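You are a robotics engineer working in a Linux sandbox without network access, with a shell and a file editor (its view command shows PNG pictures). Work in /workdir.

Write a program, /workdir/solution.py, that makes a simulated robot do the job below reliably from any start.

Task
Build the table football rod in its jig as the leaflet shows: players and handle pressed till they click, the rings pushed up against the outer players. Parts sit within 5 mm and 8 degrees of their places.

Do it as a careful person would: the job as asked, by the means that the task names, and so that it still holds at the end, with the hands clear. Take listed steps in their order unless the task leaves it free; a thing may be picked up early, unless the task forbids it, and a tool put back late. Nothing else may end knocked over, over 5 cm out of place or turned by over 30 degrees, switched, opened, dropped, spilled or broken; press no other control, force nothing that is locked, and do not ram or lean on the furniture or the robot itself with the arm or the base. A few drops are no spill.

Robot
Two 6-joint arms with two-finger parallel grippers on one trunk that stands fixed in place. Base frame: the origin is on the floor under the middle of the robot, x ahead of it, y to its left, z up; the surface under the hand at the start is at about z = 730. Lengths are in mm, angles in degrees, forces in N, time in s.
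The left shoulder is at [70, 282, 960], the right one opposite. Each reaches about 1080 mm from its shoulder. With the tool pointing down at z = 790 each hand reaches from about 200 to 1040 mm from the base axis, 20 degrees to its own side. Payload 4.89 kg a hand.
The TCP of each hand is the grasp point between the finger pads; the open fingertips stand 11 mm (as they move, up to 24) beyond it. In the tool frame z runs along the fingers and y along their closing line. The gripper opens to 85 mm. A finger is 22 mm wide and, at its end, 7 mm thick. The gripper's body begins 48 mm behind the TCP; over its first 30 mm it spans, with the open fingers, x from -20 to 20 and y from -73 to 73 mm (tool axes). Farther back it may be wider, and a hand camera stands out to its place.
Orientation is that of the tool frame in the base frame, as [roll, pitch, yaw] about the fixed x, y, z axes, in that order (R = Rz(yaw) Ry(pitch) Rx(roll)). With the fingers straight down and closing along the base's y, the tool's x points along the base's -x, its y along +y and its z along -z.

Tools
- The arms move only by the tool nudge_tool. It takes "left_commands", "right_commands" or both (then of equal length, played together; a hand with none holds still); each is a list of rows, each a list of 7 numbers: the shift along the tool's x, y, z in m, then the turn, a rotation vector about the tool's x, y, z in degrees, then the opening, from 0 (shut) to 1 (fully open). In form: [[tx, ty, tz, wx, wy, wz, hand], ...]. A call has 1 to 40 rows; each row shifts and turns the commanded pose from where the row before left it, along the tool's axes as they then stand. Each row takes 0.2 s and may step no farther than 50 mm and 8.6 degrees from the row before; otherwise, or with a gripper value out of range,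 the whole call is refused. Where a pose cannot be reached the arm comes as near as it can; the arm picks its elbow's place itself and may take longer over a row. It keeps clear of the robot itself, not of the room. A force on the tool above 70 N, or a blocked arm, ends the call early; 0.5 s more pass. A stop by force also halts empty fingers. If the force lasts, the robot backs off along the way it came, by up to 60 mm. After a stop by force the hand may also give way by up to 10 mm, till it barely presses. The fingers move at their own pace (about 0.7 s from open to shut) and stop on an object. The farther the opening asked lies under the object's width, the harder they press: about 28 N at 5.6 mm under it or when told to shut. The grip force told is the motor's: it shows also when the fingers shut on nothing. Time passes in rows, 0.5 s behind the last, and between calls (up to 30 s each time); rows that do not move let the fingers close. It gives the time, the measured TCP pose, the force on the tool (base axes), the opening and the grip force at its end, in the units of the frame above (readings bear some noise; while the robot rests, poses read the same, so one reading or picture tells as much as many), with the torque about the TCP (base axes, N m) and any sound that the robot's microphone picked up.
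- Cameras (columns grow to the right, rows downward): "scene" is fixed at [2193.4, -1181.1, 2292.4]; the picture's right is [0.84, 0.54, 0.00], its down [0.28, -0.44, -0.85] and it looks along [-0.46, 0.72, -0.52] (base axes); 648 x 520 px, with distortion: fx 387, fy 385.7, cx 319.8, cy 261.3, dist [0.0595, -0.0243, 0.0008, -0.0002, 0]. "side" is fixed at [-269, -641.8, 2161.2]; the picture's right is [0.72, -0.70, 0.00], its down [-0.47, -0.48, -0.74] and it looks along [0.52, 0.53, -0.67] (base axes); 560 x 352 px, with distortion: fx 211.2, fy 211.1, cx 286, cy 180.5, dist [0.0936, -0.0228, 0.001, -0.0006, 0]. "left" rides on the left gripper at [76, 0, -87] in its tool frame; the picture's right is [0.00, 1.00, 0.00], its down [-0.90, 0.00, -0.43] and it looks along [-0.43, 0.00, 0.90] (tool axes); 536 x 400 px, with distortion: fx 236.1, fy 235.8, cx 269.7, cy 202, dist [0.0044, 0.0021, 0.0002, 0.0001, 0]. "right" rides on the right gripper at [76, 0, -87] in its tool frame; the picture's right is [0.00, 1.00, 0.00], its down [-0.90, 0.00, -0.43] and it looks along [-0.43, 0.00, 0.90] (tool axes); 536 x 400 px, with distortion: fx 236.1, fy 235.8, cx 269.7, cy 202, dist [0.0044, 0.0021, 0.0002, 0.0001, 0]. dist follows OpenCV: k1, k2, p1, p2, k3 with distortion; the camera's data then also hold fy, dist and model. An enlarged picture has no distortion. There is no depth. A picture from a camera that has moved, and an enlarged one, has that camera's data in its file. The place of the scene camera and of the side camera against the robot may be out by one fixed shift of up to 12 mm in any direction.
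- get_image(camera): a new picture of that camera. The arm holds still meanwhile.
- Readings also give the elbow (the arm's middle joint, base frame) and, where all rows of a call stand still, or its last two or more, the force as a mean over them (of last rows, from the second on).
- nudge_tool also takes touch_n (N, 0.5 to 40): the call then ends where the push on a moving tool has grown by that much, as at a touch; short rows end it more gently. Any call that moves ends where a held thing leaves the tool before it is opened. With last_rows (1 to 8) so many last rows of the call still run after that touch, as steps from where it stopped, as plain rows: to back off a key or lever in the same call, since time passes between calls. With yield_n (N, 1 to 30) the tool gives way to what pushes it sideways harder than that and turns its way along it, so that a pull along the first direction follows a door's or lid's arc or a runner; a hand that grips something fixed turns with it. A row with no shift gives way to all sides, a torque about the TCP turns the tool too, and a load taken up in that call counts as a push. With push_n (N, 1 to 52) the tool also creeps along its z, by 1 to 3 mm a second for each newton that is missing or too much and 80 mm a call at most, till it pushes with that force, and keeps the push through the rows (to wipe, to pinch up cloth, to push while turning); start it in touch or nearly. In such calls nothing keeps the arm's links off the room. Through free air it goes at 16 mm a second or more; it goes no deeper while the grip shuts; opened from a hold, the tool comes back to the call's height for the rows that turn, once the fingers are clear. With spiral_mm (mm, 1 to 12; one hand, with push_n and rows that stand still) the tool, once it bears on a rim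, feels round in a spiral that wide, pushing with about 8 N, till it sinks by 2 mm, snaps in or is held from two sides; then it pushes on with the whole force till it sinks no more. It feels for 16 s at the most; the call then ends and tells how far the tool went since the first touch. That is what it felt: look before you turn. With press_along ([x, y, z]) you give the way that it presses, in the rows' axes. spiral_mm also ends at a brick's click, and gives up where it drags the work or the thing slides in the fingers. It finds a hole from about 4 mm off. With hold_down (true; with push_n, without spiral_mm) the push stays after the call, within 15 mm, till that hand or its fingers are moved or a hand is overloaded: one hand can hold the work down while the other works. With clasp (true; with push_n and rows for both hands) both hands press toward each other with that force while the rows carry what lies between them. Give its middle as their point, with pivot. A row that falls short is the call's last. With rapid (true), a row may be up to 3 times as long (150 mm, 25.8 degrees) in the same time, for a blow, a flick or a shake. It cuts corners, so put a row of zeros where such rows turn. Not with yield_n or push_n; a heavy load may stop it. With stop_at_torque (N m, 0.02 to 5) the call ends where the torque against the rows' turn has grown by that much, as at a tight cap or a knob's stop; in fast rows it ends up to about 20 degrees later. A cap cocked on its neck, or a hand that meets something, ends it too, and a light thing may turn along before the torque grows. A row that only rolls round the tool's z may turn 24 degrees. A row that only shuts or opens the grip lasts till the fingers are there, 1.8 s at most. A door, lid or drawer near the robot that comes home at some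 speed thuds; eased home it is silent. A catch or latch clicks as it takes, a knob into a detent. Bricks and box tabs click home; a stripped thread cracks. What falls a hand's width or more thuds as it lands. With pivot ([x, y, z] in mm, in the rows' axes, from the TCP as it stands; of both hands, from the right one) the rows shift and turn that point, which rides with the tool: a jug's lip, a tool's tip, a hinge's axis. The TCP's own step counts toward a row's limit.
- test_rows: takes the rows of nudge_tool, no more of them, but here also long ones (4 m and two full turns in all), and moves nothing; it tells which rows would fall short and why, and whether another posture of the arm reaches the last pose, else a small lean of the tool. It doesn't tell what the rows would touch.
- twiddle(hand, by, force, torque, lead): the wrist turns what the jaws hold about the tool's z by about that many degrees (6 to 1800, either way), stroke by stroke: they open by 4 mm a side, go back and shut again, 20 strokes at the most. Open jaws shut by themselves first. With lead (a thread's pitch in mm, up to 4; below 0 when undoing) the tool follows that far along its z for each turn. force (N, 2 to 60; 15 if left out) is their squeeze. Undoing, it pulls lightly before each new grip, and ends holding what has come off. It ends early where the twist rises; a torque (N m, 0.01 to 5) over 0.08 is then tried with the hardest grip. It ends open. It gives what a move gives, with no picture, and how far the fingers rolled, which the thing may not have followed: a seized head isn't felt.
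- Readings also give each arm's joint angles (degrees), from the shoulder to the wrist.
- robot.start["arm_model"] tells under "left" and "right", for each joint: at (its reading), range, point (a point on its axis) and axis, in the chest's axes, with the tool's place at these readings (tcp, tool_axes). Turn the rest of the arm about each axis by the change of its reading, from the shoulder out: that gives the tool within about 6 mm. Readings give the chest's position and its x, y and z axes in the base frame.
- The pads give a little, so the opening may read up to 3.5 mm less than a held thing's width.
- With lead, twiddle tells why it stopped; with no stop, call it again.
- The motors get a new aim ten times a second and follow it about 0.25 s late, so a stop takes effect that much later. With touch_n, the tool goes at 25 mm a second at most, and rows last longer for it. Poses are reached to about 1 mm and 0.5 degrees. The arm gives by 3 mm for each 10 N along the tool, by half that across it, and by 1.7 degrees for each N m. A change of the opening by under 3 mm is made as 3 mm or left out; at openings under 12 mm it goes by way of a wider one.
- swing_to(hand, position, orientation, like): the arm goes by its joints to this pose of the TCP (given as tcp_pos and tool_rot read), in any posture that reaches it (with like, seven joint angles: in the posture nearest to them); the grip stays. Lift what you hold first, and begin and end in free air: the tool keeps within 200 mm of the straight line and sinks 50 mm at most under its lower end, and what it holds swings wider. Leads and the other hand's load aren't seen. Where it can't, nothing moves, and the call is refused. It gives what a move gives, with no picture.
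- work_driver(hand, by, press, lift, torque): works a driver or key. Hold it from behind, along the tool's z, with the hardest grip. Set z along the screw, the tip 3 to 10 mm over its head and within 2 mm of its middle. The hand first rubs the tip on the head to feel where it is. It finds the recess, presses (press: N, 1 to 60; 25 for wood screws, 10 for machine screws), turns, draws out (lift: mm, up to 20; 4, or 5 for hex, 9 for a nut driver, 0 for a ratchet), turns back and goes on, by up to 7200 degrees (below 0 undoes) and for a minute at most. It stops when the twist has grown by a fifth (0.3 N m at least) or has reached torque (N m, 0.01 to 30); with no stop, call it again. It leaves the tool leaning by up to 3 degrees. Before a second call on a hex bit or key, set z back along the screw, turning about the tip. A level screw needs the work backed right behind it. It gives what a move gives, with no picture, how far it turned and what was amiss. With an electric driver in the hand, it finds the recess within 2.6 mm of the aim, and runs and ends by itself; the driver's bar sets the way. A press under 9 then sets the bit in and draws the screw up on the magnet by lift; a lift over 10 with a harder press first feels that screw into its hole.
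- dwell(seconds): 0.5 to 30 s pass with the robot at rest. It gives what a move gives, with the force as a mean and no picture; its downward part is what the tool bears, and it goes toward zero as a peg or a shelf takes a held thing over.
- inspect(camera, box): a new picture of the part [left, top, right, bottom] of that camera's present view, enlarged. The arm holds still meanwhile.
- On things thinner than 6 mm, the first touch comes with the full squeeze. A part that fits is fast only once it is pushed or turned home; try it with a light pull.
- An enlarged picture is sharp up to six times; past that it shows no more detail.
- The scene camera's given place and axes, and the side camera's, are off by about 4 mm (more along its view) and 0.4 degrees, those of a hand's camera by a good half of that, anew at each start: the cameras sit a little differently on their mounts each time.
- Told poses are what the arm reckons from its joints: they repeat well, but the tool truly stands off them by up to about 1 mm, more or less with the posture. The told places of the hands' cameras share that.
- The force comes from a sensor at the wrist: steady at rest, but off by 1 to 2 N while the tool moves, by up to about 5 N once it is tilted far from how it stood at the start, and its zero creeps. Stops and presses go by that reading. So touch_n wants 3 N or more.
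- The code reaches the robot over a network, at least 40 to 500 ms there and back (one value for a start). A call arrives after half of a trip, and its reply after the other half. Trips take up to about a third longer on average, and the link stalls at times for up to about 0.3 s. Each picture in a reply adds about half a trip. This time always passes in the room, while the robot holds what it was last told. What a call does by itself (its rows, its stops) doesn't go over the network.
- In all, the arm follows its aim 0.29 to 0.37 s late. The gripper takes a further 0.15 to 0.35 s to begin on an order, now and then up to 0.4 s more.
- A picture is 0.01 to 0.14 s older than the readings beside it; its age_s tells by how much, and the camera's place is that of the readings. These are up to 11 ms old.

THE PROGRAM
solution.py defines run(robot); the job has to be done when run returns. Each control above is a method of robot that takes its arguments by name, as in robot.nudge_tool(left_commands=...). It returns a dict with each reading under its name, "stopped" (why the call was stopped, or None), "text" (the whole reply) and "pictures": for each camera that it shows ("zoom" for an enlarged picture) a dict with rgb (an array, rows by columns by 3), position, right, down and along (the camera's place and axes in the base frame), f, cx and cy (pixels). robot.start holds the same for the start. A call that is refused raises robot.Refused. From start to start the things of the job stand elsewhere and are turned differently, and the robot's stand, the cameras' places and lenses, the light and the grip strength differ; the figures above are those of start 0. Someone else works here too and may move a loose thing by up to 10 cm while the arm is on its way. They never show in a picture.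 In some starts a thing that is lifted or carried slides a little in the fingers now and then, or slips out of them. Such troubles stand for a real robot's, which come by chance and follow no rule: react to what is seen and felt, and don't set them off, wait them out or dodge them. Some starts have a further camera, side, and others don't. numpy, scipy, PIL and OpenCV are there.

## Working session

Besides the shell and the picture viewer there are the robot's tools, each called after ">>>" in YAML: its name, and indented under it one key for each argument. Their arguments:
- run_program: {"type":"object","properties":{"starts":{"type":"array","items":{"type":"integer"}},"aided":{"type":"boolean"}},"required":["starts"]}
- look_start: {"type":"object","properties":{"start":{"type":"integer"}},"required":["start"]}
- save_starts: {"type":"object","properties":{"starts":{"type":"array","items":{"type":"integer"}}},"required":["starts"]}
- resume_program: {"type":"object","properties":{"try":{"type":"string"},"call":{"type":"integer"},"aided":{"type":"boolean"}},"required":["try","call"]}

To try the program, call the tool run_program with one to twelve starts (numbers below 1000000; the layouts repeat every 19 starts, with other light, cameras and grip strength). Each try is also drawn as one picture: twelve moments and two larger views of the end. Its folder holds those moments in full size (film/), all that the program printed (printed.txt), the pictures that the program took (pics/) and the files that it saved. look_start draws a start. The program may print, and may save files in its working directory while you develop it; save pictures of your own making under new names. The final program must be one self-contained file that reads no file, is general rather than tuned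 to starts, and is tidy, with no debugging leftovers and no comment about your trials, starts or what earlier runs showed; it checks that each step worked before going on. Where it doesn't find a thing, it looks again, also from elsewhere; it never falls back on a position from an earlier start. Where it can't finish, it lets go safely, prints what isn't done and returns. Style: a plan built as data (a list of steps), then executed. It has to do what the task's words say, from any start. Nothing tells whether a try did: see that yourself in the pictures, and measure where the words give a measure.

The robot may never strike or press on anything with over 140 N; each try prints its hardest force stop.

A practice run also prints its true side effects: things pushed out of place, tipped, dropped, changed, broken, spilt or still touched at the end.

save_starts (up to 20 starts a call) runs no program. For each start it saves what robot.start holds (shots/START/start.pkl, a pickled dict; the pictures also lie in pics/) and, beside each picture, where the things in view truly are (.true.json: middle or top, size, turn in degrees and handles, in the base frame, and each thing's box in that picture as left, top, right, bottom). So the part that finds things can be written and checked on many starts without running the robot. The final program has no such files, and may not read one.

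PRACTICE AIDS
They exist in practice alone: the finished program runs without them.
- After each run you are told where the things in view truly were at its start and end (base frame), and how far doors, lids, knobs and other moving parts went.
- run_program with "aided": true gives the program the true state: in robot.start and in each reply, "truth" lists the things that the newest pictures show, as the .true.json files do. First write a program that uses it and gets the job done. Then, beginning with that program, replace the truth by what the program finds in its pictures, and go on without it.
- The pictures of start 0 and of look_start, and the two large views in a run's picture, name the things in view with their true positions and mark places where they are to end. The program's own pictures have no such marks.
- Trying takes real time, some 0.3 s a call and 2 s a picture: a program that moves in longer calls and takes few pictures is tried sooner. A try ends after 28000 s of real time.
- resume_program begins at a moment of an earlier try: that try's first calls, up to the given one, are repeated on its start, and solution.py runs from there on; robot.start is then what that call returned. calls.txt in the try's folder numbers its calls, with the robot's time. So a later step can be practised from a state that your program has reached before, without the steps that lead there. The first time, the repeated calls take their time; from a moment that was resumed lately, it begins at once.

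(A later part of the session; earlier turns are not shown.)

```bash
cd /workdir && cat src/p5_arm.py src/p7_plan.py
```

```text
# ------------------------------------------------------------------ an arm

class Trouble(Exception):
    """Something did not go as planned."""


class Arm:
    def __init__(self, robot, side, last_seen):
        start, self.last_seen = robot.start, last_seen
        self.robot, self.side, self.outward = robot, side, 1 if side == "left" else -1
        self.base = np.add(start["arm_model"][side]["point"][0][:2], start["chest position"][:2])
        self.opening, self.clicks = 85.0, 0
        self.load = None          # what the fingers hold, in the tool's axes
        self.least_width = 0.0    # under this the load is gone
        self.way = []             # the tool's poses from where the load can be left up into free air
        self.jig = None           # where this arm finds the jig
        self.mount = np.eye(4)
        self.read(start)
        self.aim = self.pose      # where the tool stands but for the chance error of each move
        self.camera = Picture(start["pictures"][side], self.mount, None)
        self.camera.told = inverse(self.pose) @ self.camera.told

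    def read(self, reply):
        self.pose = frame(reply[self.side + "_tcp_pos"])
        self.pose[:3, :3] = Rotation.from_euler("xyz", reply[self.side + "_tool_rot"], degrees=True).as_matrix()
        self.width, self.force = reply[self.side + "_grip_width"], np.array(reply[self.side + "_wrist_force"])
        self.clicks += "snap" in reply["text"] or "click" in reply["text"]

    def held(self):
        """The load where it is now, as a list."""
        return [Thing(self.load.kind, self.pose @ self.load.pose)] if self.load else []

    def look(self, at=None, span=0.0):
        """A picture, or an enlarged one of the `span` mm around a point."""
        if at is None:
            data = self.robot.get_image(camera=self.side)["pictures"][self.side]
        else:
            point = carry(inverse(self.pose), at)
            half = span * self.camera.focal * (1, 0.75) / np.linalg.norm(point - self.camera.pose[:3, 3])
            middle = np.clip(self.camera.project(point), half, self.camera.rgb.shape[1::-1] - half)
            box = [int(edge) for edge in (*(middle - half), *(middle + half))]
            data = self.robot.inspect(camera=self.side, box=box)["pictures"]["zoom"]
        return Picture(data, self.mount, Thing(Kind("gripper", gripper_shape(self.width)), self.pose))

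    def bearing(self, pose):
        return np.degrees(np.arctan2(*(pose[:2, 3] - self.base)[::-1]))

    def heading(self, pose):
        """The tool's yaw, counted the way that the wrist can turn."""
        return self.bearing(pose) + (yaw_of(pose) - self.bearing(pose) + 180) % 360 - 180

    def reach(self, pose):
        return np.linalg.norm(pose[:2, 3] - self.base)

    def rows(self, poses, step=45.0, turn=7.5):
        """Rows through the poses in straight lines that bend only to keep away from the shoulder."""
        rows, last = [], self.aim
        for start, goal in zip([self.aim, *poses], poses):
            swing, shift = self.heading(goal) - self.heading(start), goal[:3, 3] - start[:3, 3]
            rest = turn_of(inverse(start) @ frame(turn=(0, 0, -swing)) @ goal)
            count = int(max(np.linalg.norm(shift) / step, (abs(swing) + np.linalg.norm(rest)) / turn)) + 1
            for share in np.arange(1, count + 1) / count:
                pose = frame(turn=(0, 0, swing * share)) @ start @ frame(turn=rest * share)
                pose[:3, 3] = start[:3, 3] + shift * share
                nearest = min(self.reach(start), self.reach(goal), 330)
                pose[:2, 3] = self.base + (pose[:2, 3] - self.base) * max(1, nearest / self.reach(pose))
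                rows.append(self.row(inverse(last) @ pose))
                last = pose
        return rows

    def row(self, change):
        return np.r_[change[:3, 3] / 1000, turn_of(change), self.opening / 85].tolist()

    def can_reach(self, poses):
        rows = self.rows(poses, step=300, turn=60)
        try:
            return "fall short" not in self.robot.test_rows(**{self.side + "_commands": rows})["text"]
        except self.robot.Refused:
            return False

    def play(self, rows, **options):
        """Runs the rows and tells whether they were stopped."""
        for first in range(0, len(rows), 40):
            reply = self.robot.nudge_tool(**{self.side + "_commands": rows[first:first + 40]}, **options)
            self.read(reply)
            for row in rows[first:first + 40]:
                self.aim = self.aim @ frame(np.multiply(row[:3], 1000), row[3:6])
            miss = inverse(self.aim) @ self.pose
            trust = 1 if reply["stopped"] or not slight(miss, 1.3) else 0.35
            self.aim = self.aim @ frame(miss[:3, 3] * trust, turn_of(miss) * trust)
            for thing in self.held():
                self.last_seen[thing.kind] = thing.pose
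                if self.width < self.least_width:
                    self.load, self.opening = None, self.least_width + 13
                    raise Trouble(f"the {thing.kind.name} slipped out of the fingers")
            if reply["stopped"]:
                return True
        return False

    def go(self, *poses, within=1.3):
        """Moves through free air, then makes up for what is left over."""
        for _ in range(3):
            if self.play(self.rows(poses)):
                raise Trouble(f"the {self.side} arm was stopped on its way")
            poses = poses[-1:]
            if slight(inverse(self.pose) @ poses[0], within):
                return
        if distance(self.pose, poses[0]) > within + 2:
            raise Trouble(f"the {self.side} arm falls short")

    def feel(self, *poses, force=6.0, step=2.0):
        """Moves slowly through the poses and tells whether the tool met something on the way."""
        return self.play(self.rows(poses, step) + [self.row(np.eye(4))] * 2, touch_n=force)

    def press(self, direction, limit=42.0, most=21.0):
        """Presses on by small steps till a click or the limit, eases off again and tells whether it clicked."""
        step, clicks, before, steps = self.pose[:3, :3].T @ direction * 1.5, self.clicks, self.force, 0
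        while self.clicks == clicks and (before - self.force) @ direction < limit and 1.5 * steps < most:
            self.play([self.row(frame(step))])
            steps += 1
        while (before - self.force) @ direction > 4 and steps:
            self.play([self.row(frame(-step))])
            steps -= 1
        return self.clicks > clicks

    def grip(self, opening):
        """Sets the fingers, anew where a stop has halted them."""
        self.opening = opening
        for _ in range(3):
            if not self.play([self.row(np.eye(4))]):
                return

    def close_in(self, tool, kind):
        if self.feel(tool, step=5) and distance(self.pose, tool) > 3:
            raise Trouble(f"the fingers met something on their way to the {kind.name}")

    def grasp(self, kind, tool, hold):
        """Moves the open fingers onto a part and shuts them."""
        self.close_in(tool, kind)
        x, _, z = (inverse(self.pose) @ tool)[:3, 3]
        self.grip(kind.squeeze)
        if kind.squeeze:
            self.play([self.row(np.eye(4))] * 2)
        self.least_width = kind.squeeze + 0.6 if kind.squeeze else hold.width - 3.5
        note("grasp", self.side, self.pose, self.width, "hold", hold.tool, hold.cost)
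        if not self.least_width < self.width < hold.width + 2.5:
            self.grip(hold.width + 10)
            raise Trouble(f"the fingers missed the {kind.name}")
        self.load = Thing(kind, frame((x, 0, z)) @ inverse(hold.tool))

    def release(self):
        self.load = None
        self.grip(self.width + 10)


# ------------------------------------------------------------------ the plan

@dataclass
class Step:
    text: str
    action: object
    kind: Kind = None
    place: np.ndarray = None    # in the jig's axes
    vital: bool = True          # whether the later steps need it


PLAYERS = tuple(zip(("left", "middle", "right"), NESTS))
PLAN = [
    Step("find the jig and the parts", Job.survey),
    *(Step(f"lay the {name} back shell", Job.lay, BACK, level((0, y, PEDESTAL))) for name, y in PLAYERS),
    Step("lay the rod", Job.lay, ROD, ROD_PLACE),
    *(step for name, y in PLAYERS for step in (
        Step(f"lay the {name} front shell", Job.lay, FRONT, level((0, y, AXIS))),
        Step(f"press the {name} player shut", Job.press, FRONT, level((0, y, AXIS)), vital=False))),
    Step("thread the left spacer", Job.thread, SPACER, on_rod(213)),
    Step("thread the left buffer", Job.thread, BUFFER, on_rod(233)),
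    Step("thread the right spacer", Job.thread, SPACER, on_rod(-213)),
    Step("thread the right buffer", Job.thread, BUFFER, on_rod(-233)),
    Step("thread the bearing", Job.thread, BEARING, on_rod(-257)),
    Step("put the handle on", Job.thread, HANDLE, on_rod(-335)),
    Step("press the handle home", Job.push_up, HANDLE, on_rod(-335), vital=False),
    Step("push the right rings up", Job.push_up, BEARING, on_rod(-257), vital=False),
    Step("push the left rings up", Job.push_up, BUFFER, on_rod(233), vital=False),
]
ATTEMPTS = 5


def attempt(text, action, *arguments):
    try:
        action(*arguments)
        return True
    except Exception as trouble:
        print(f"Trouble in '{text}': {trouble}")
        return False


def carry_out(job, step):
    """Does one step, recovering and trying again where something goes wrong."""
    for _ in range(ATTEMPTS):
        note("STEP", step.text)
        if attempt(step.text, step.action, job, step.kind, step.place):
            return True
        if not attempt("recover", job.recover):
            attempt("recover", job.recover)
    return False


def run(robot):
    job, undone = Job(robot), []
    for step in PLAN:
        if any(earlier.vital for earlier in undone) or not carry_out(job, step):
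            undone.append(step)
    for arm in job.arms.values():
        attempt("clear the hands", job.park, arm)
    print("Not done: " + "; ".join(step.text for step in undone) if undone else "The rod is built.")
```

```bash
cd /workdir && sed -n 1,260p src/p6_job.py
```

```text
# ------------------------------------------------------------------ the job

ALOFT, HIGH = TABLE + 104, TABLE + 310    # for carrying, and for looking over the table
LANE = 120.0                              # up to this x of the jig the hand can turn clear of the leaflet
VIEWS = ({"right": ((450, -520), (730, -520), (730, -130), (450, -130)), "left": ((730, 260), (450, 260))},
         {"right": ((420, -330), (600, -600), (760, -330), (600, -60)), "left": ((600, 400), (760, 90), (420, 90))})
JIG_VIEWS = (((10, 0, 160), 0, 0), ((0, 40, 150), 90, 0), ((0, 0, 110), 0, 35), ((0, -40, 150), -90, 0))
NEST_TRIES = ((0, 0), (0, 0), (0.5, 0), (0, -0.5), (0, 0.5), (-0.6, 0), (0.7, -0.7), (0.7, 0.7), (-1.2, 0), (1.4, 0))
BORE_TRIES = ((0, 0), (0, 1.5), (0, -1.5), (1, 0), (-1, 0), (0, 3), (0, -3), *product((1, -1), (2, -2)), (0, 4.5))
WAYS_OUT = [(0, 0), *(level((0, 0, 0), yaw)[:2, 0] * far for far in (35, 70, 110) for yaw in range(0, 360, 45))]
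SURE = 0.55                               # the support from which a match counts


def aloft(pose):
    return raised(pose, max(0, ALOFT - pose[2, 3]))


class Job:
    def __init__(self, robot):
        self.last_seen = {}                    # for each kind, where to look first if one is missing
        self.arms = {side: Arm(robot, side, self.last_seen) for side in ("left", "right")}
        self.out = list(self.arms.values())    # the arms that are not parked
        self.fixed, self.built, self.loose = [], [], []
        self.surveys, self.misses, self.ground = 0, 0, None

    # ---------------------------------------------------------- what is where

    @property
    def jig(self):
        return self.fixed[0].pose

    @property
    def known(self):
        return self.fixed + self.built + self.loose

    def hiders(self, arm, but=None):
        return [thing for thing in self.fixed[:1] + self.built + arm.held() if thing is not but]

    def placed(self, kind, place):
        """The part that has been built in at a place, or None."""
        return next((t for t in self.built if t.kind is kind and distance(t.pose, self.jig @ place) < 150), None)

    def forget(self, thing):
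        (self.built if thing in self.built else self.loose).remove(thing)
        self.last_seen[thing.kind] = thing.pose

    # ---------------------------------------------------------- getting about

    def in_lane(self, pose):
        return frame((min(0, self.jig[0, 3] + LANE - pose[0, 3]), 0, 0)) @ pose if self.fixed else pose

    def route(self, start, goal):
        up, over = aloft(start), aloft(goal)
        if distance(up, over) < 50 and np.linalg.norm(turn_of(inverse(up) @ over)) < 20:
            return [up, over, goal]
        return [up, self.in_lane(up), self.in_lane(over), over, goal]

    def park(self, arm):
        if arm in self.out:
            up = aloft(arm.pose) if self.fixed else raised(arm.pose, max(0, HIGH - arm.pose[2, 3]))
            arm.go(up, self.in_lane(up), tool_pose((400, 560 * arm.outward, HIGH), 0, 15), within=8)
            self.out.remove(arm)

    def other(self, arm):
        return self.arms["left" if arm.side == "right" else "right"]

    def travel(self, arm, goal, within=1.3):
        self.park(self.other(arm))
        self.out = [arm]
        arm.go(*self.route(arm.pose, goal), within=within)

    def nearest_arms(self, *poses):
        return sorted(self.arms.values(), key=lambda arm: max(map(arm.reach, poses)) - 60 * (arm in self.out))

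    def arm_for(self, start, *poses):
        """The arm that can travel to `start` and go on through the poses, or None."""
        for arm in self.nearest_arms(start, *poses):
            if max(map(arm.reach, [start, *poses])) < 1000:
                self.park(self.other(arm))
                if arm.can_reach([*self.route(arm.pose, start), *poses]):
                    return arm
        return None

    # ---------------------------------------------------------- looking

    def look_over_table(self):
        pictures = {"left": [], "right": []}
        for side, views in VIEWS[self.surveys % len(VIEWS)].items():
            arm = self.arms[side]
            self.park(arm)
            self.park(self.other(arm))
            self.out, arm.opening = [arm], 85
            for x, y in views:
                arm.go(tool_pose((x, y, HIGH), 0, 15), within=8)
                pictures[side].append(arm.look())
        self.surveys += 1
        return pictures["right"] + pictures["left"]

    @staticmethod
    def find_jig(pictures):
        view = TopView(pictures, TABLE + 14)
        for _, spot in view.spot(JIG.looks, np.arange(-30, 31, 2), 0.77, view.table()):
            right = [picture for picture in pictures if picture.mount is pictures[0].mount]
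            return locate(right, JIG, raised(spot, -14), (5, 5, 0, 0, 0, 1))[0]
        raise Trouble("the jig is not to be seen")

    def calibrate(self, arm, jig):
        """Finds the jig and the camera's mount together, from views with the tool turned different ways."""
        pictures, matches = [], []
        for (x, y, z), yaw, tilt in JIG_VIEWS:
            self.travel(arm, jig @ tool_pose((x, y + 100 * arm.outward, z), yaw, tilt), within=8)
            pictures.append(arm.look())
        for shift in product((0, -5, 5), (0, -6, 6), (0,)):
            arm.mount[:] = np.eye(4)
            match = locate(pictures, JIG, jig @ frame(shift), (2.5, 2.5, 2.5, 0.1, 0.1, 0.5),
                           loose_mount=(2.5, 2.5, 2.5, 0.4, 0.4, 0.4))
            matches.append((*match, arm.mount.copy()))
        jig, _, arm.mount[:] = max(matches, key=lambda match: match[1])
        board = jig @ frame((0, 95 * arm.outward, 0)) @ grip_pose((15, BOARD, 0))
        arm.opening = 0
        self.travel(arm, raised(board, 14))
        if not arm.feel(raised(board, -6), force=4):
            raise Trouble("the jig is not to be felt")
        note("felt", arm.pose[2, 3] - board[2, 3])
        jig = raised(jig, arm.pose[2, 3] - board[2, 3])
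        for _ in range(2):
            jig, support = locate(pictures, JIG, jig, (1, 1, 0, 0.05, 0.05, 0.2),
                                  loose_mount=(1, 1, 1, 0.15, 0.15, 0.15))
        note("calibrate", arm.side, jig, support, arm.mount)
        if support < 0.5:
            arm.mount[:] = np.eye(4)
            raise Trouble("the jig is not made out")
        arm.jig = jig
        return pictures

    def survey(self, *_):
        """Finds all the loose parts anew, and the first time the jig and the leaflet."""
        pictures = self.look_over_table()
        if not all(arm.jig is not None for arm in self.arms.values()):
            self.fixed = [Thing(JIG, self.find_jig(pictures))]
            for arm in self.arms.values():
                pictures += self.calibrate(arm, self.jig)
                self.fixed[0].pose = arm.jig
        self.ground = TopView(pictures, self.jig[2, 3])
        within = self.ground.table()
        if missing(LEAFLET, self.fixed):
            spots = self.ground.spot(LEAFLET.looks, np.arange(-20, 21), 0.77, within)
            self.fixed += [Thing(LEAFLET, pose) for _, pose in spots[:1]]
        self.loose = find_parts(pictures, self.jig[2, 3], within, self.fixed + self.built)
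        self.loose.sort(key=lambda thing: -thing.pose[1, 3])
        note("survey", *[item for thing in self.fixed + self.loose for item in ("\n   ", thing.kind.name, thing.pose)])

    def search(self, kind):
        """Looks for a missing part where it was last seen, then wherever its colours show."""
        if missing(kind, self.known) and kind in self.last_seen:
            self.examine(kind, self.last_seen.pop(kind))
        if missing(kind, self.known):
            pictures = self.look_over_table()
            within = TopView(pictures, self.jig[2, 3]).table()
            for picture in pictures:
                picture.fade([thing for thing in self.known if thing.kind is not JIG], 0)
            views = [TopView(pictures, self.jig[2, 3] + height) for height in (12, 30, 48)]
            for spot in stray_spots(kind, views, within)[:4]:
                if missing(kind, self.known):
                    self.examine(kind, spot)

    def examine(self, kind, near, again=True):
        """Looks at a spot from three sides and tells whether the part lies there, or hangs on the rod."""
        spot, aside = level((*near[:2, 3], self.jig[2, 3] + 20), yaw_of(near)), 200 if kind is ROD else 75
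        views = [self.in_lane(tool_pose(spot[:3, 3] + (-10, y, 110), 0, tilt))
                 for y, tilt in ((aside, 0), (0, 35), (-aside, 0))]
        arm, pictures = self.arm_for(*views), []
        if not arm:
            return False
        arm.opening = 0 if kind is ROD else 85    # open fingers would hide the rod's ends
        for view in views:
            self.travel(arm, view, within=8)
            pictures.append(arm.look() if kind is ROD else arm.look(spot[:3, 3], 120))
        pose, support = make_out(kind, pictures, spot, self.known)
        note("examine", kind.name, spot, "->", pose, support)
        off_centre = support > 0.3 and np.linalg.norm((pose - spot)[:2, 3]) > 40
        if again and off_centre and self.examine(kind, pose, again=False):
            return True
        if support > SURE:
            on_axis = np.linalg.norm((inverse(self.jig @ ROD_PLACE) @ pose)[1:3, 3]) < 5
            threaded = kind in (*RINGS, HANDLE) and on_axis
            if threaded:
                y = (inverse(self.jig) @ pose)[1, 3]
                pose = self.jig @ on_rod(y)
            (self.built if threaded else self.loose).insert(0, Thing(kind, pose))
        return support > SURE

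    def find_load(self, arm, pictures):
        """Measures how the load sits in the fingers."""
        kind = arm.load.kind
        squashed = np.diag([1, arm.width / kind.grips[0][2] if kind.squeeze else 1, 1, 1])
        pitch = 0.2 if kind is ROD else 0.4
        tight = np.array([1.5, 0.6, 0.5 if kind.radius else 0.3, 0, pitch, pitch])
        matches = [locate(pictures, kind, arm.pose @ arm.load.pose @ squashed, tight * wider, self.built)
                   for wider in (1, (4, 1, 14, 0, 12, 1))]
        pose, support = matches[1] if matches[1][1] > matches[0][1] + 0.08 else matches[0]
        load = inverse(arm.pose) @ pose @ inverse(squashed)
        note("load", kind.name, inverse(arm.load.pose) @ load, matches[0][1], "wide", inverse(arm.pose @ arm.load.pose) @ matches[1][0] @ inverse(squashed), matches[1][1])
        if support > 0.35:
            arm.load.pose = frame(load[:3, 3], turn_of(load))

    # ---------------------------------------------------------- taking and leaving

    def hand_fits(self, tool, width):
        """Whether the open hand gets from the lane to a pose without touching anything."""
        hand, near = hand_points(width + 10), backed(tool, 32)
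        return (carry(tool, hand)[:, 2].min() > self.jig[2, 3]
                and clear(hand, [tool, near, aloft(near), self.in_lane(aloft(near))], self.known))

    def way_out(self, kind, tool, hold):
        """The way on which a part is lifted, sideways at first if it lies under something; None if there is none."""
        body = carry(inverse(hold.tool), kind.shape.points())
        body = body[~blocked(carry(tool, body), carry(tool, body), self.known)]    # all but where it rests on things
        both = np.vstack([body, hand_points(hold.width + 10)])
        lift = max(ALOFT - tool[2, 3], TABLE + 70 - carry(tool, body)[:, 2].min(), 20)
        for x, y in WAYS_OUT:
            up, out, top = raised(tool, 4), frame((x, y, 4)) @ tool, frame((x, y, lift)) @ tool
            legs = [up, out] if x or y else [], [raised(out, 8), top, self.in_lane(top)]
            if all(clear(both, leg, self.known) for leg in legs):
                return [tool, up, out, top]
        return None

    def plan_grasp(self, thing, place):
        """The arm, the hold and the way out with which a part can be taken; after misses, less plain ones."""
        kind, target, skip = thing.kind, self.jig @ place, (0, 0, 2, 6)[self.misses % 4]
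        grasps = ((tool, hold) for tool, hold in ways_to_take(thing, target) if self.hand_fits(tool, hold.width))
        for tool, hold in islice(grasps, skip, skip + 24):
            way = self.way_out(kind, tool, hold)
            if way:
                goal = target @ hold.tool
                entry = goal if kind.length > 100 else target @ frame((90, 0, 0)) @ hold.tool
                onward = [*self.route(way[-1], entry), goal] if hold.direct else []
                arm = self.arm_for(backed(tool, 32), *way, *onward)
                if arm:
                    return arm, hold, way
        self.misses += 1
        raise Trouble(f"the {kind.name} lies where no hand can take it")

    def take(self, thing, place):
        """Picks a part up after a look from above and a close one. Gives the arm, None if it's gone, and the hold."""
        kind = thing.kind
        self.forget(thing)
        for height, doubts in ((48, (5, 2, 5)), (0, (2, 1.5, 2)), (0, None)):
            on_table = kind in SHELLS and thing.pose[2, 2] > 0.999 and abs(thing.pose[2, 3] - self.jig[2, 3]) < 4
            if on_table:
                thing.pose = level((*thing.pose[:2, 3], self.jig[2, 3]), yaw_of(thing.pose))
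            arm, hold, way = self.plan_grasp(thing, place)
            arm.opening, stop = hold.width + 10, raised(backed(way[0], 32), height)
            if doubts or distance(arm.pose, stop) > 8:
                self.travel(arm, stop)
            if doubts:
                picture = arm.look(thing.pose[:3, 3], 100 if kind.length > 50 else 50)
                along, up, yaw = doubts
                loose = lying(thing.pose, along, up * (0.05 if on_table else 1), yaw * (0.15 if kind is ROD else 1))
                turns = (0, 180) if kind is HANDLE else (0,)
```

```bash
cd /workdir && sed -n 260,507p src/p6_job.py
```

```text
                turns = (0, 180) if kind is HANDLE else (0,)
                pose, support = best_turn([picture], kind, thing.pose, turns, loose, self.hiders(arm))
                note("look", kind.name, inverse(thing.pose) @ pose, support)
                if support < SURE:
                    return None, hold
                thing.pose = pose
        self.misses += 1
        arm.go(backed(way[0], 30))
        arm.grasp(kind, way[0], hold)
        arm.way, self.misses = way, 0
        arm.go(*way[1:], within=8)
        return arm, hold

    def put_down(self, arm):
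        self.travel(arm, arm.way[-1])
        arm.feel(*arm.way[-2:0:-1], raised(arm.way[0], -5), force=4, step=4)
        arm.release()
        arm.go(backed(arm.pose, 32), within=8)

    def hand_over(self, giver):
        """Passes a shell that is upside down to the other hand, which takes it from its other face."""
        def stance(arm, y, tilt):
            return tool_pose((400, y * arm.outward, TABLE + 250), 90 * arm.outward, tilt)

        taker, kind = self.other(giver), giver.load.kind
        fingertips = carry(inverse(giver.load.pose), (0, 0, fingertip(giver.width)))
        grip = CHEST if fingertips[0] < 0 else HIPS
        self.travel(giver, stance(giver, 120, 0), within=8)
        self.out, taker.opening = [giver, taker], grip[2] + 10
        try:
            taker.go(stance(taker, 220, 0), within=8)
            giver.go(stance(giver, 20, 75))
            shell = giver.held()[0].pose
            choices = [Hold(grip_pose(grip, flip, tilt), grip[2], 0) for flip in (0, 180) for tilt in (0, -15, -30)]
            hold = min(choices, key=lambda h: np.linalg.norm(turn_of(inverse(shell @ h.tool) @ stance(taker, 0, 75))))
            taker.go(backed(shell @ hold.tool, 45))
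            fingers = Thing(Kind("gripper", gripper_shape(giver.width)), giver.pose)
            found, support = locate([taker.look(shell[:3, 3], 100)], kind, shell, (2.5, 2, 1.5, 0, 2, 1), [fingers])
            note("hand over", inverse(shell) @ found, support, "hold", hold.tool)
            tool = (found if support > 0.4 else shell) @ hold.tool
            taker.go(backed(tool, 25))
            taker.grasp(kind, tool, hold)
            taker.way = []
            giver.release()
        finally:
            for arm in sorted(self.out, key=lambda arm: arm.load is not None):
                arm.go(backed(arm.pose, 50), stance(arm, 220, 0), within=8)
        return taker

    def free_way(self, arm):
        """The way down to a free part of the table for a shell, face up or leaning so that it falls face up."""
        kind, load = arm.load.kind, arm.load.pose
        spots = sorted(product(np.arange(340, self.jig[0, 3] + 60, 40), np.arange(-520, 521, 40)),
                       key=lambda spot: np.linalg.norm(spot - np.array([450, 330 * arm.outward])))
        for spot in spots:
            area = np.c_[patch((-85, 85), (-85, 85), (13, 13)) + spot, np.full(169, self.jig[2, 3])]
            if (self.ground.at("green", area) > 0.5).mean() < 0.8 or blocked(area + (0, 0, 60), area, self.known).any():
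                continue
            for roll, yaw in product((0, 55, -55), (0, 180, 90, -90)):
                pose = level((*spot, self.jig[2, 3] + (18 if roll else 7)), yaw) @ kind.rolled(roll)
                tool = pose @ inverse(load)
                if tool[2, 2] < -0.7 and abs(yaw_of(tool)) < 100 and self.hand_fits(tool, 34) \
                        and arm.can_reach(self.route(arm.pose, tool)):
                    return [tool, raised(tool, 25)]
        raise Trouble(f"there is no room for the {kind.name}")

    def fetch(self, kind, place):
        """Gives the arm that has picked up a part for a place, or None if the place is filled already."""
        for _ in range(8):
            if not self.placed(kind, place):
                self.search(kind)
            if self.placed(kind, place):
                return None
            if missing(kind, self.loose) == kind.count:
                self.survey()
            things = [thing for thing in self.loose if thing.kind is kind]
            if not things:
                break
            arm, hold = self.take(things[self.misses % len(things)], place)
            if arm and hold.direct:
                return arm
            if arm:
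                arm = self.hand_over(arm) if hold.tool[2, 2] > 0.5 else arm
                self.park(self.other(arm))
                arm.way = self.free_way(arm)
                self.put_down(arm)
        raise Trouble(f"no {kind.name} is to be had")

    # ---------------------------------------------------------- the steps

    def lay(self, kind, place):
        """Lowers a shell or the rod into its place, trying a little to each side till it sinks in."""
        arm = self.fetch(kind, place)
        if not arm:
            return
        for dx, dy in NEST_TRIES:
            target = self.aim_at(arm, kind, place)
            tool = target @ frame((dy, dx, 0) if kind is ROD else (dx, dy, 0)) @ inverse(arm.load.pose)
            arm.go(raised(tool, 24), raised(tool, 16))
            arm.go(raised(tool, 9))
            arm.feel(raised(tool, -3), force=4)
            note("seat", inverse(tool) @ arm.pose, arm.force)
            if arm.pose[2, 3] - tool[2, 3] < (2.5 if kind is FRONT else 2):    # a front shell rests on the pegs
                break
        else:
            raise Trouble(f"the {kind.name} does not sink into its place")
        arm.release()
        arm.go(raised(arm.pose, 45))
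        loose = (1.5, 1.5, 1.5, 0, *((0.15, 0.15) if kind is ROD else (1.5, 1)))
        picture = arm.look() if kind is ROD else arm.look(target[:3, 3], 100)
        pose, support = identify([picture], kind, target, loose, self.hiders(arm))
        miss = inverse(target) @ pose
        note("confirm", kind.name, miss, support)
        if support < 0.4 or np.linalg.norm(miss[:3, 3]) > 3 or np.linalg.norm(turn_of(miss)) > 2.5:
            raise Trouble(f"the {kind.name} does not lie in its place")
        self.built.append(Thing(kind, pose))

    def aim_at(self, arm, kind, place):
        """Holds the load over its place and measures both. Gives where the load has to go."""
        target, aside = arm.jig @ place, -np.copysign(42, place[1, 3]) * (kind is FRONT)
        self.travel(arm, target @ frame((0, aside, 24)) @ inverse(arm.load.pose))
        pictures = [arm.look(), arm.look(carry(target, (-15, aside / 2, 10)), 80)]
        self.find_load(arm, pictures)
        if kind is FRONT:
            found, support = locate(pictures, BACK, raised(target, PEDESTAL - AXIS), (1, 0.8, 0.3, 0, 0, 0.5),
                                    self.hiders(arm, but=self.placed(BACK, place)))
            found = raised(found, AXIS - PEDESTAL)
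        else:
            found, support = locate(pictures, JIG, arm.jig, (0.5, 0.5, 0.2, 0, 0, 0.05), self.hiders(arm)[1:])
            found = found @ place
        note("target", inverse(target) @ found, support)
        return found if support > 0.4 else target

    def press(self, kind, place):
        """Presses a front shell down with the shut fingers till it clicks."""
        self.lay(kind, place)
        arm = self.nearest_arms(self.jig @ place)[0]
        tool = arm.jig @ place @ grip_pose((13, 14, 0))
        self.travel(arm, raised(tool, 20))
        arm.grip(0)
        if not arm.feel(raised(tool, -4), force=4, step=3) or arm.pose[2, 3] - tool[2, 3] > 2.5:
            self.forget(self.placed(kind, place))
            raise Trouble(f"the {kind.name} does not sit on its pegs")
        note("press from", arm.pose[2, 3] - tool[2, 3])
        clicked = arm.press(-arm.jig[:3, 2])
        note("press", clicked, arm.pose[2, 3] - tool[2, 3])
        arm.go(raised(tool, 20))
        if not clicked:
            raise Trouble(f"the {kind.name} did not click")

    def thread(self, kind, place):
        """Slips a ring or the handle over the rod's end and slides it up to what is there."""
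        arm = self.fetch(kind, place)
        if not arm:
            return
        to_end = level((0, 0, 0), yaw_of(place) - yaw_of(ROD_PLACE)) @ frame(((ROD.length + kind.length) / 2, 0, 0))
        entry, mouth = arm.jig @ ROD_PLACE @ to_end, ((15 if kind is HANDLE else 5) - kind.length / 2, 0, 0)

        def tool(depth, dy=0, dz=0):
            return entry @ frame((-depth, dy, dz)) @ inverse(arm.load.pose)

        self.travel(arm, tool(-12))
        for dy, dz in BORE_TRIES:
            pictures = [arm.look(carry(entry, mouth), 48)]
            self.find_load(arm, pictures)
            rod, _ = locate(pictures, ROD, arm.jig @ ROD_PLACE, (2, 0.8, 0.2, 0, 0, 0),
                            self.hiders(arm, but=self.placed(ROD, ROD_PLACE)))
            note("rod", inverse(arm.jig @ ROD_PLACE) @ rod, _)
            entry = rod @ to_end
            arm.go(tool(-4, dy, dz))
            arm.feel(tool(12, dy, dz))
            note("enter", dy, dz, inverse(tool(0)) @ arm.pose, arm.force)
            if kind.squeeze:
                self.find_load(arm, [arm.look(carry(entry, mouth), 48)])
            depth = -(inverse(entry) @ arm.held()[0].pose)[0, 3]
            if depth > 7:
                break
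            arm.go(frame(entry[:3, 0] * (depth + 12)) @ arm.aim)
        else:
            raise Trouble(f"the {kind.name} does not go onto the rod")
        rest = (inverse(arm.held()[0].pose) @ arm.jig @ place)[0, 3]
        home = frame(entry[:3, 0] * (rest + 0.5) - (0, 0, 0.4)) @ arm.aim
        for _ in range(3):
            arm.feel(home, step=4)
            note("slide", inverse(home) @ arm.pose, arm.force)
            if distance(arm.pose, home) < 4:
                break
        self.built.append(arm.held()[0])
        arm.release()
        self.gap(arm, self.built[-1], place)

    def gap(self, arm, thing, place):
        """How far a part on the rod stands out beyond its place, reckoned from the outer player."""
        kind, nest = thing.kind, level((0, np.copysign(NESTS[0], place[1, 3]), AXIS))
        self.travel(arm, raised(thing.pose @ grip_pose(kind.grips[0]), 45))
        picture = arm.look()
        pose, support = identify([picture], kind, thing.pose, (4, 0.8, 0.5, 0, 0, 0.5), self.hiders(arm, but=thing))
        if support < 0.35:
            self.forget(thing)
            raise Trouble(f"the {kind.name} is not made out on the rod")
        thing.pose = pose
        player, sure = locate([picture], FRONT, arm.jig @ nest, (1, 1, 0.3, 0, 0, 0.5),
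                              self.hiders(arm, but=self.placed(FRONT, nest)))
        jig = frame(player[:3, 3] - (arm.jig @ nest)[:3, 3]) @ arm.jig if sure > SURE else arm.jig
        note("gap", kind.name, inverse(jig @ place) @ pose, support, sure)
        return (inverse(jig @ place) @ pose)[0, 3]

    def push_up(self, kind, place):
        """Pushes the outermost ring till the rings lie against the player, or the handle till it clicks."""
        self.thread(kind, place)
        thing = self.placed(kind, place)
        arm = self.nearest_arms(thing.pose)[0]
        behind = {BUFFER: (30, -6, 19), HANDLE: (66, -6, 0)}.get(kind)
        arm.opening = behind[2] if behind else kind.grips[0][2] + 10
        gap = self.gap(arm, thing, place)
        if gap < 1.2 and kind is not HANDLE:
            return
        middle = arm.jig @ place
        middle[:3, 3] = thing.pose[:3, 3]
        tool, inward = middle @ grip_pose(behind or kind.grips[0]), -middle[:3, 0]
        arm.go(raised(tool, 40))
        arm.close_in(tool, kind)
        if not behind:
            arm.grip(0)
        arm.feel(frame(inward * (gap + {BUFFER: 5.5, HANDLE: 8}.get(kind, 0.5))) @ tool)
        note("pushed", inverse(tool) @ arm.pose)
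        clicked = kind is HANDLE and arm.press(inward)
        note("pressed", inverse(tool) @ arm.pose)
        thing.pose = frame(inward * gap) @ thing.pose
        if behind:
            arm.go(frame(-3 * inward) @ arm.aim)
        else:
            arm.release()
        if kind is HANDLE and not clicked:
            raise Trouble("the handle did not click")
        if abs(self.gap(arm, thing, place)) > (4 if kind is HANDLE else 2):
            raise Trouble(f"the {kind.name} is not yet home")

    def recover(self):
        """Puts back what is held and lifts the hands."""
        for arm in list(self.out):
            if arm.load:
                arm.way = arm.way or self.free_way(arm)
                self.put_down(arm)
            arm.grip(arm.opening)
            arm.go(aloft(arm.pose), within=8)
```

```bash
cd /workdir && cat src/p4_parts.py
```

```text
# ------------------------------------------------------------------ the things of the job

@dataclass(eq=False)
class Kind:
    name: str
    shape: Shape
    looks: tuple = ()
    count: int = 1
    length: float = 0.0
    radius: float = 0.0       # of a part that is round about its x
    grips: tuple = ()         # x and z of the fingertips, and the width between them
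    squeeze: float = 0.0      # the opening asked for while it is held
    flat_looks: tuple = ()    # of a ring that lies on its face

    def rolled(self, by=0):
        """The part's pose about its long axis."""
        return frame(turn=(by, 0, 0)) @ frame((0, 0, 0 if self.radius else -7))

    def middle(self, pose):
        return pose @ inverse(self.rolled())


@dataclass(eq=False)
class Thing:
    kind: Kind
    pose: np.ndarray


def ring(name, colour, count, bore, profile, grip, squeeze=0.0):
    half, radius = np.max(profile, axis=0)
    return Kind(name, ring_shape(bore, profile), [block(colour, (-half, half), radius)], count, 2 * half, radius,
                (grip,), squeeze, flat_ring_looks(colour, bore, radius))


KNEES, HIPS, CHEST, HEAD = (-34, 2.5, 20.7), (-15, 2.7, 27.9), (20, 3, 33.9), (54, 2.5, 18.6)
PEG, STRIPE = ("red", patch((-11, -9.5), (-0.7, 0.7)), 10), ("white", patch((26, 29), (-11, 11)), 7)
JIG = Kind("jig", jig_shape(), jig_looks())
LEAFLET = Kind("leaflet", leaflet_shape(), leaflet_looks())
BACK = Kind("back shell", shell_shape(False), shell_looks(False), 3, 128, grips=(HIPS, CHEST))
FRONT = Kind("front shell", shell_shape(True), shell_looks(True), 3, 128, grips=(HIPS, KNEES, HEAD))
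ROD = Kind("rod", rod_shape(), rod_looks(bare=100), 1, 600, 8,
           (*product((0, 15, 30, 45), (-10, -5), (16,)), (0, -3, 16)))
SPACER = ring("spacer", "white", 2, 9.2, bevelled(15.07, 6.06), (5.5, -7, 30))
BUFFER = ring("buffer", "black", 2, 8.5, [(3.5 * k - 14, 16 + k % 2) for k in range(9)], (0, -8, 33.5), squeeze=29.5)
BEARING = ring("bearing", "blue", 1, 9.2, bevelled(18.05, 10.06), (2, -9, 36))
HANDLE = Kind("handle", handle_shape(), [block("brown", (-50, 50), 16), block("brown", (-50, 50), 16, ends=False)],
              1, 100, 16, ((15, -8, 31.8), (15, -4, 31.8)))
RINGS, SHELLS = (SPACER, BUFFER, BEARING), (BACK, FRONT)
ROD_PLACE = level((GROOVE, -COLLARS, AXIS), -90)


def on_rod(y):
    """The place of a ring or the handle; its x points away from the middle."""
    return level((GROOVE, y, AXIS), np.copysign(90, y))


def missing(kind, things):
    return kind.count - sum(thing.kind is kind for thing in things)


# ------------------------------------------------------------------ finding the parts

def mark_shown(pictures, colour, pose, mark, height):
    """How well each picture shows a colour at the points of a small mark on a part, give or take a little."""
    marks = patch((-1.5, 1.5), (-1.5, 1.5))[:, None] + mark
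    points = carry(pose, np.dstack([marks, np.full(marks.shape[:2], height)]))
    shares = [p.sample(p.plain_colours[colour], p.project(points))[..., 0] * p.sees(points) for p in pictures]
    return [share.mean(1).max() for share in shares]


def own_colour(kind, pictures, pose, hiders):
    """How much a round part at this pose shows its own colour, in the picture where it is lit best."""
    edges, shares = kind.shape.edges, []
    points, normals = carry(pose, edges[:, :3]), unit(edges[:, 6:9] + edges[:, 9:12]) @ pose[:3, :3].T
    for picture in pictures:
        shown = (dot(unit(picture.pose[:3, 3] - points), normals) > 0.6) & picture.sees(points, hiders)
        share = picture.sample(picture.plain_colours[kind.looks[0][0]], picture.project(points[None]))[0, shown, 0]
        shares.append(share.sum() / (len(share) + 3))
    return max(shares)


def identify(pictures, kind, guess, loose, hiders):
    """Like `locate`, with the support raised or lowered by what the colours tell: a shell's peg or stripe shows
    which face is up, the collars show which way round the rod lies, and the other parts are of one colour."""
    pose, support = locate(pictures, kind, guess, loose, hiders)
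    if kind in SHELLS:
        colour, mark, rise = PEG if kind is BACK else STRIPE
        shown = np.mean(mark_shown(pictures, colour, pose, mark, 7 + np.copysign(rise, pose[2, 2])))
        return pose, support + pose[2, 2] * np.interp(shown, (0.2, 0.6), (-0.12, 0.12))
    if kind is ROD:
        shown = max(mark_shown(pictures, "black", pose, patch((-19.25, 19.25), (-5, 5), (2, 4)) - (COLLARS, 0), 8))
        return pose, support + np.interp(shown, (0.2, 0.45), (-0.3, 0))
    shown = own_colour(kind, pictures, pose, hiders)
    return pose, support + np.interp(shown, (0, 0.15, 0.55, 0.85), (-0.3, 0, 0, 0.15))


def best_turn(pictures, kind, guess, turns, loose, hiders):
    """The best match, as pose and support, with the guess turned by each of the yaws."""
    return max((identify(pictures, kind, guess @ level((0, 0, 0), turn), loose, hiders) for turn in turns),
               key=lambda match: match[1])


def covered(kind, pose, things):
    """Whether the middle of a thing lies over or under one of the things."""
    points = carry(pose, [(x, y, 0) for x in np.array([-0.3, 0, 0.3]) * kind.length for y in (-7, 0, 7)])
    return blocked(points + (0, 0, 60), points - (0, 0, 60), things).mean() > 0.2


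def sighting(kind):
    """The height above the table and the yaws at which a kind is sought, and the least score of its looks."""
    return ((28, np.arange(45, 136), 0.65) if kind is ROD else
            (12, np.arange(0, 360, 5), 0.5) if kind in SHELLS else (20, np.arange(0, 180, 10), 0.22))


def nearest_pictures(pictures, pose, count):
    ends = carry(pose, [(-15, 0, 0), (0, 0, 0), (15, 0, 0)])
    return sorted((p for p in pictures if p.sees(ends).all()), key=lambda p: distance(p.pose, pose))[:count]


def recognise(kind, pictures, spot, hiders):
    """The best match, as pose and support, for a part that lies about where its colours were spotted."""
    if not pictures:
        return spot, 0.0
    turns = (0, 90) if kind in RINGS else (0, 180) if kind.radius else (0,)
    loose = (6, 4, 2, 0, 0, 1 if kind is ROD else 10 if kind.radius else 4)
    return best_turn(pictures, kind, raised(spot, -12 * (kind in SHELLS)), turns, loose, hiders)


def find_parts(pictures, table, within, known):
    """The parts that the pictures show lying the usual way up, apart from the known things."""
    views = {height: TopView(pictures, table + height) for height in (12, 20, 28)}
    found = []
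    for group in ((ROD,), SHELLS, (BEARING, BUFFER), (SPACER,), (HANDLE,)):
        wanted, hiders, spots, matches = sum(missing(kind, known) for kind in group), known + found, [], []
        for kind in group if wanted else ():
            height, yaws, least = sighting(kind)
            spots += [(score, kind, pose) for score, pose in views[height].spot(kind.looks, yaws, least, within)]
        for score, kind, spot in sorted(spots, key=lambda spot: -spot[0]):
            if len(matches) < wanted + 3 and not covered(kind, spot, hiders[1:] + [thing for _, thing in matches]):
                pose, support = recognise(kind, nearest_pictures(pictures, spot, 2), spot, hiders)
                if support > 0.3:
                    matches.append((score + support, Thing(kind, pose)))
        for _, thing in sorted(matches, key=lambda match: -match[0]):
            if missing(thing.kind, known + found) and not covered(thing.kind, thing.pose, (known + found)[1:]):
                found.append(thing)
    return found


def postures(kind):
    """The ways that a part may have come to rest: its looks, each with the poses that it may have on their plane."""
    if kind in SHELLS:
        return [(kind.looks[:-1], [kind.rolled(by) for by in range(0, 360, 45)])]
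    if kind in RINGS:
        leaning = [level((0, 0, 0), yaw) @ frame(turn=(0, -45, 0)) for yaw in range(0, 360, 60)]
        return [(kind.looks, [level((0, 0, 0), yaw) for yaw in range(0, 180, 36)] + leaning),
                (kind.flat_looks, [frame((0, 0, -down), (0, -90, 0)) for down in (0, 6)])]
    if kind is ROD:
        return [(rod_looks(bare=30), [level((0, 0, z), yaw) @ frame(turn=(0, pitch, 0))
                                      for z, yaw, pitch in product((-10, 0, 10), (0, 180), (-1.5, 0, 1.5))])]
    return [(kind.looks, [level((0, 0, 0), yaw) for yaw in (0, 180)])]


def stray_spots(kind, views, within):
    """Where the colours of a part show, however it lies, from the likeliest place down."""
    _, yaws, least = sighting(kind)
    spots, apart = [], []
    for (looks, _), view in product(postures(kind), views):
        spots += view.spot(looks, yaws, 0.6 * least, within)
    for _, pose in sorted(spots, key=lambda spot: -spot[0]):
        if all(distance(pose, other) > 55 for other in apart):
            apart.append(pose)
    return apart


def make_out(kind, pictures, spot, known):
    """The best match, as pose and support, for a part that lies anyhow near a spot and is none of the known things."""
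    def possible(match):
        points = carry(match[0], kind.shape.points())
        return np.mean(blocked(points, points, known) | (points[:, 2] < known[0].pose[2, 3])) < 0.25

    for picture in pictures:
        picture.fade([picture.gripper], 0)
        picture.fade(known[1:], 0.5)
    spreads, loose = (((12, 25, 12, 0, 0.7, 3), (3, 3, 5, 0, 1, 0.5)) if kind is ROD else
                      ((30, 30, 12, 8, 12, 120), (3, 3, 4, 0, 12, 12) if kind in RINGS else (3, 2, 4, 14, 5, 3)))
    matches = []
    for looks, poses in postures(kind):
        plane, score = fit_looks(pictures, looks, spot, spreads)
        note("   looks", kind.name, plane, score)
        plane = level(plane[:3, 3], yaw_of(plane)) if kind in RINGS else plane
        matches += [identify(pictures, kind, plane @ pose, loose, known) for pose in poses if score > 0.15]
    for count, scale in ((5, 0.8), (2, 0.4)):
        best = sorted(filter(possible, matches), key=lambda match: match[1])[-count:]
        matches = [identify(pictures, kind, pose, np.multiply(loose, scale), known) for pose, _ in best]
    return max(filter(possible, matches), key=lambda match: match[1], default=(spot, 0.0))


# ------------------------------------------------------------------ holding the parts

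@dataclass
class Hold:
    tool: np.ndarray       # in the part's axes
    width: float
    cost: float
    direct: bool = True    # whether the part can go to its place in this hold


def grip_pose(grip, yaw=0, tilt=0):
    """The tool in a part's axes."""
    x, z, width = grip
    return backed(tool_pose((x, 0, z + 11 * abs(np.sin(np.radians(tilt)))), yaw, tilt), fingertip(width))


def holds(kind):
    flips = (0, 180) if kind in (*SHELLS, ROD) else (0,)
    for (rank, tilt), (order, grip), flip in product(enumerate((0, 15, -12, 30)), enumerate(kind.grips), flips):
        yield Hold(grip_pose(grip, flip, tilt), grip[2], 8 * rank + 2 * order + flip / 180)
    if kind in RINGS:
        yield Hold(grip_pose((7.5 - kind.length / 2, -17, kind.grips[0][2]), 0, 57), kind.grips[0][2], 40)
    for roll, tilt, flip in product((0, 180, 90, -90), (0, -15, -30), flips) if kind in SHELLS else ():
        for order, grip in enumerate(((-10, 10, 14), (35, 10, 14)) if roll % 180 else (HIPS, CHEST, KNEES, HEAD)):
            yield Hold(kind.middle(np.eye(4)) @ kind.rolled(roll) @ grip_pose(grip, flip, tilt), grip[2],
                       80 + 2 * order - tilt, direct=False)


def ways_to_take(thing, target):
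    """The tool's poses on a part, with their holds, from the plainest to the most awkward."""
    kind, ways = thing.kind, []
    lean = np.radians(12 * (kind is ROD))    # away from the leaflet behind it
    rolls = range(0, 360, 12) if kind.radius else (0, 12, -12)
    for hold, end, roll in product(holds(kind), (0, 180) if kind in RINGS else (0,), rolls):
        tool = kind.middle(thing.pose) @ level((0, 0, 0), end) @ kind.rolled(roll) @ hold.tool
        slant = angle(tool[:3, 2], np.array([np.sin(lean), 0, -np.cos(lean)]))
        if slant < 46:
            ways.append((slant + hold.cost + angle(tool[:3, 1], (target @ hold.tool)[:3, 1]) / 30, tool, hold))
    return [(tool, hold) for _, tool, hold in sorted(ways, key=lambda way: way[0])]
```

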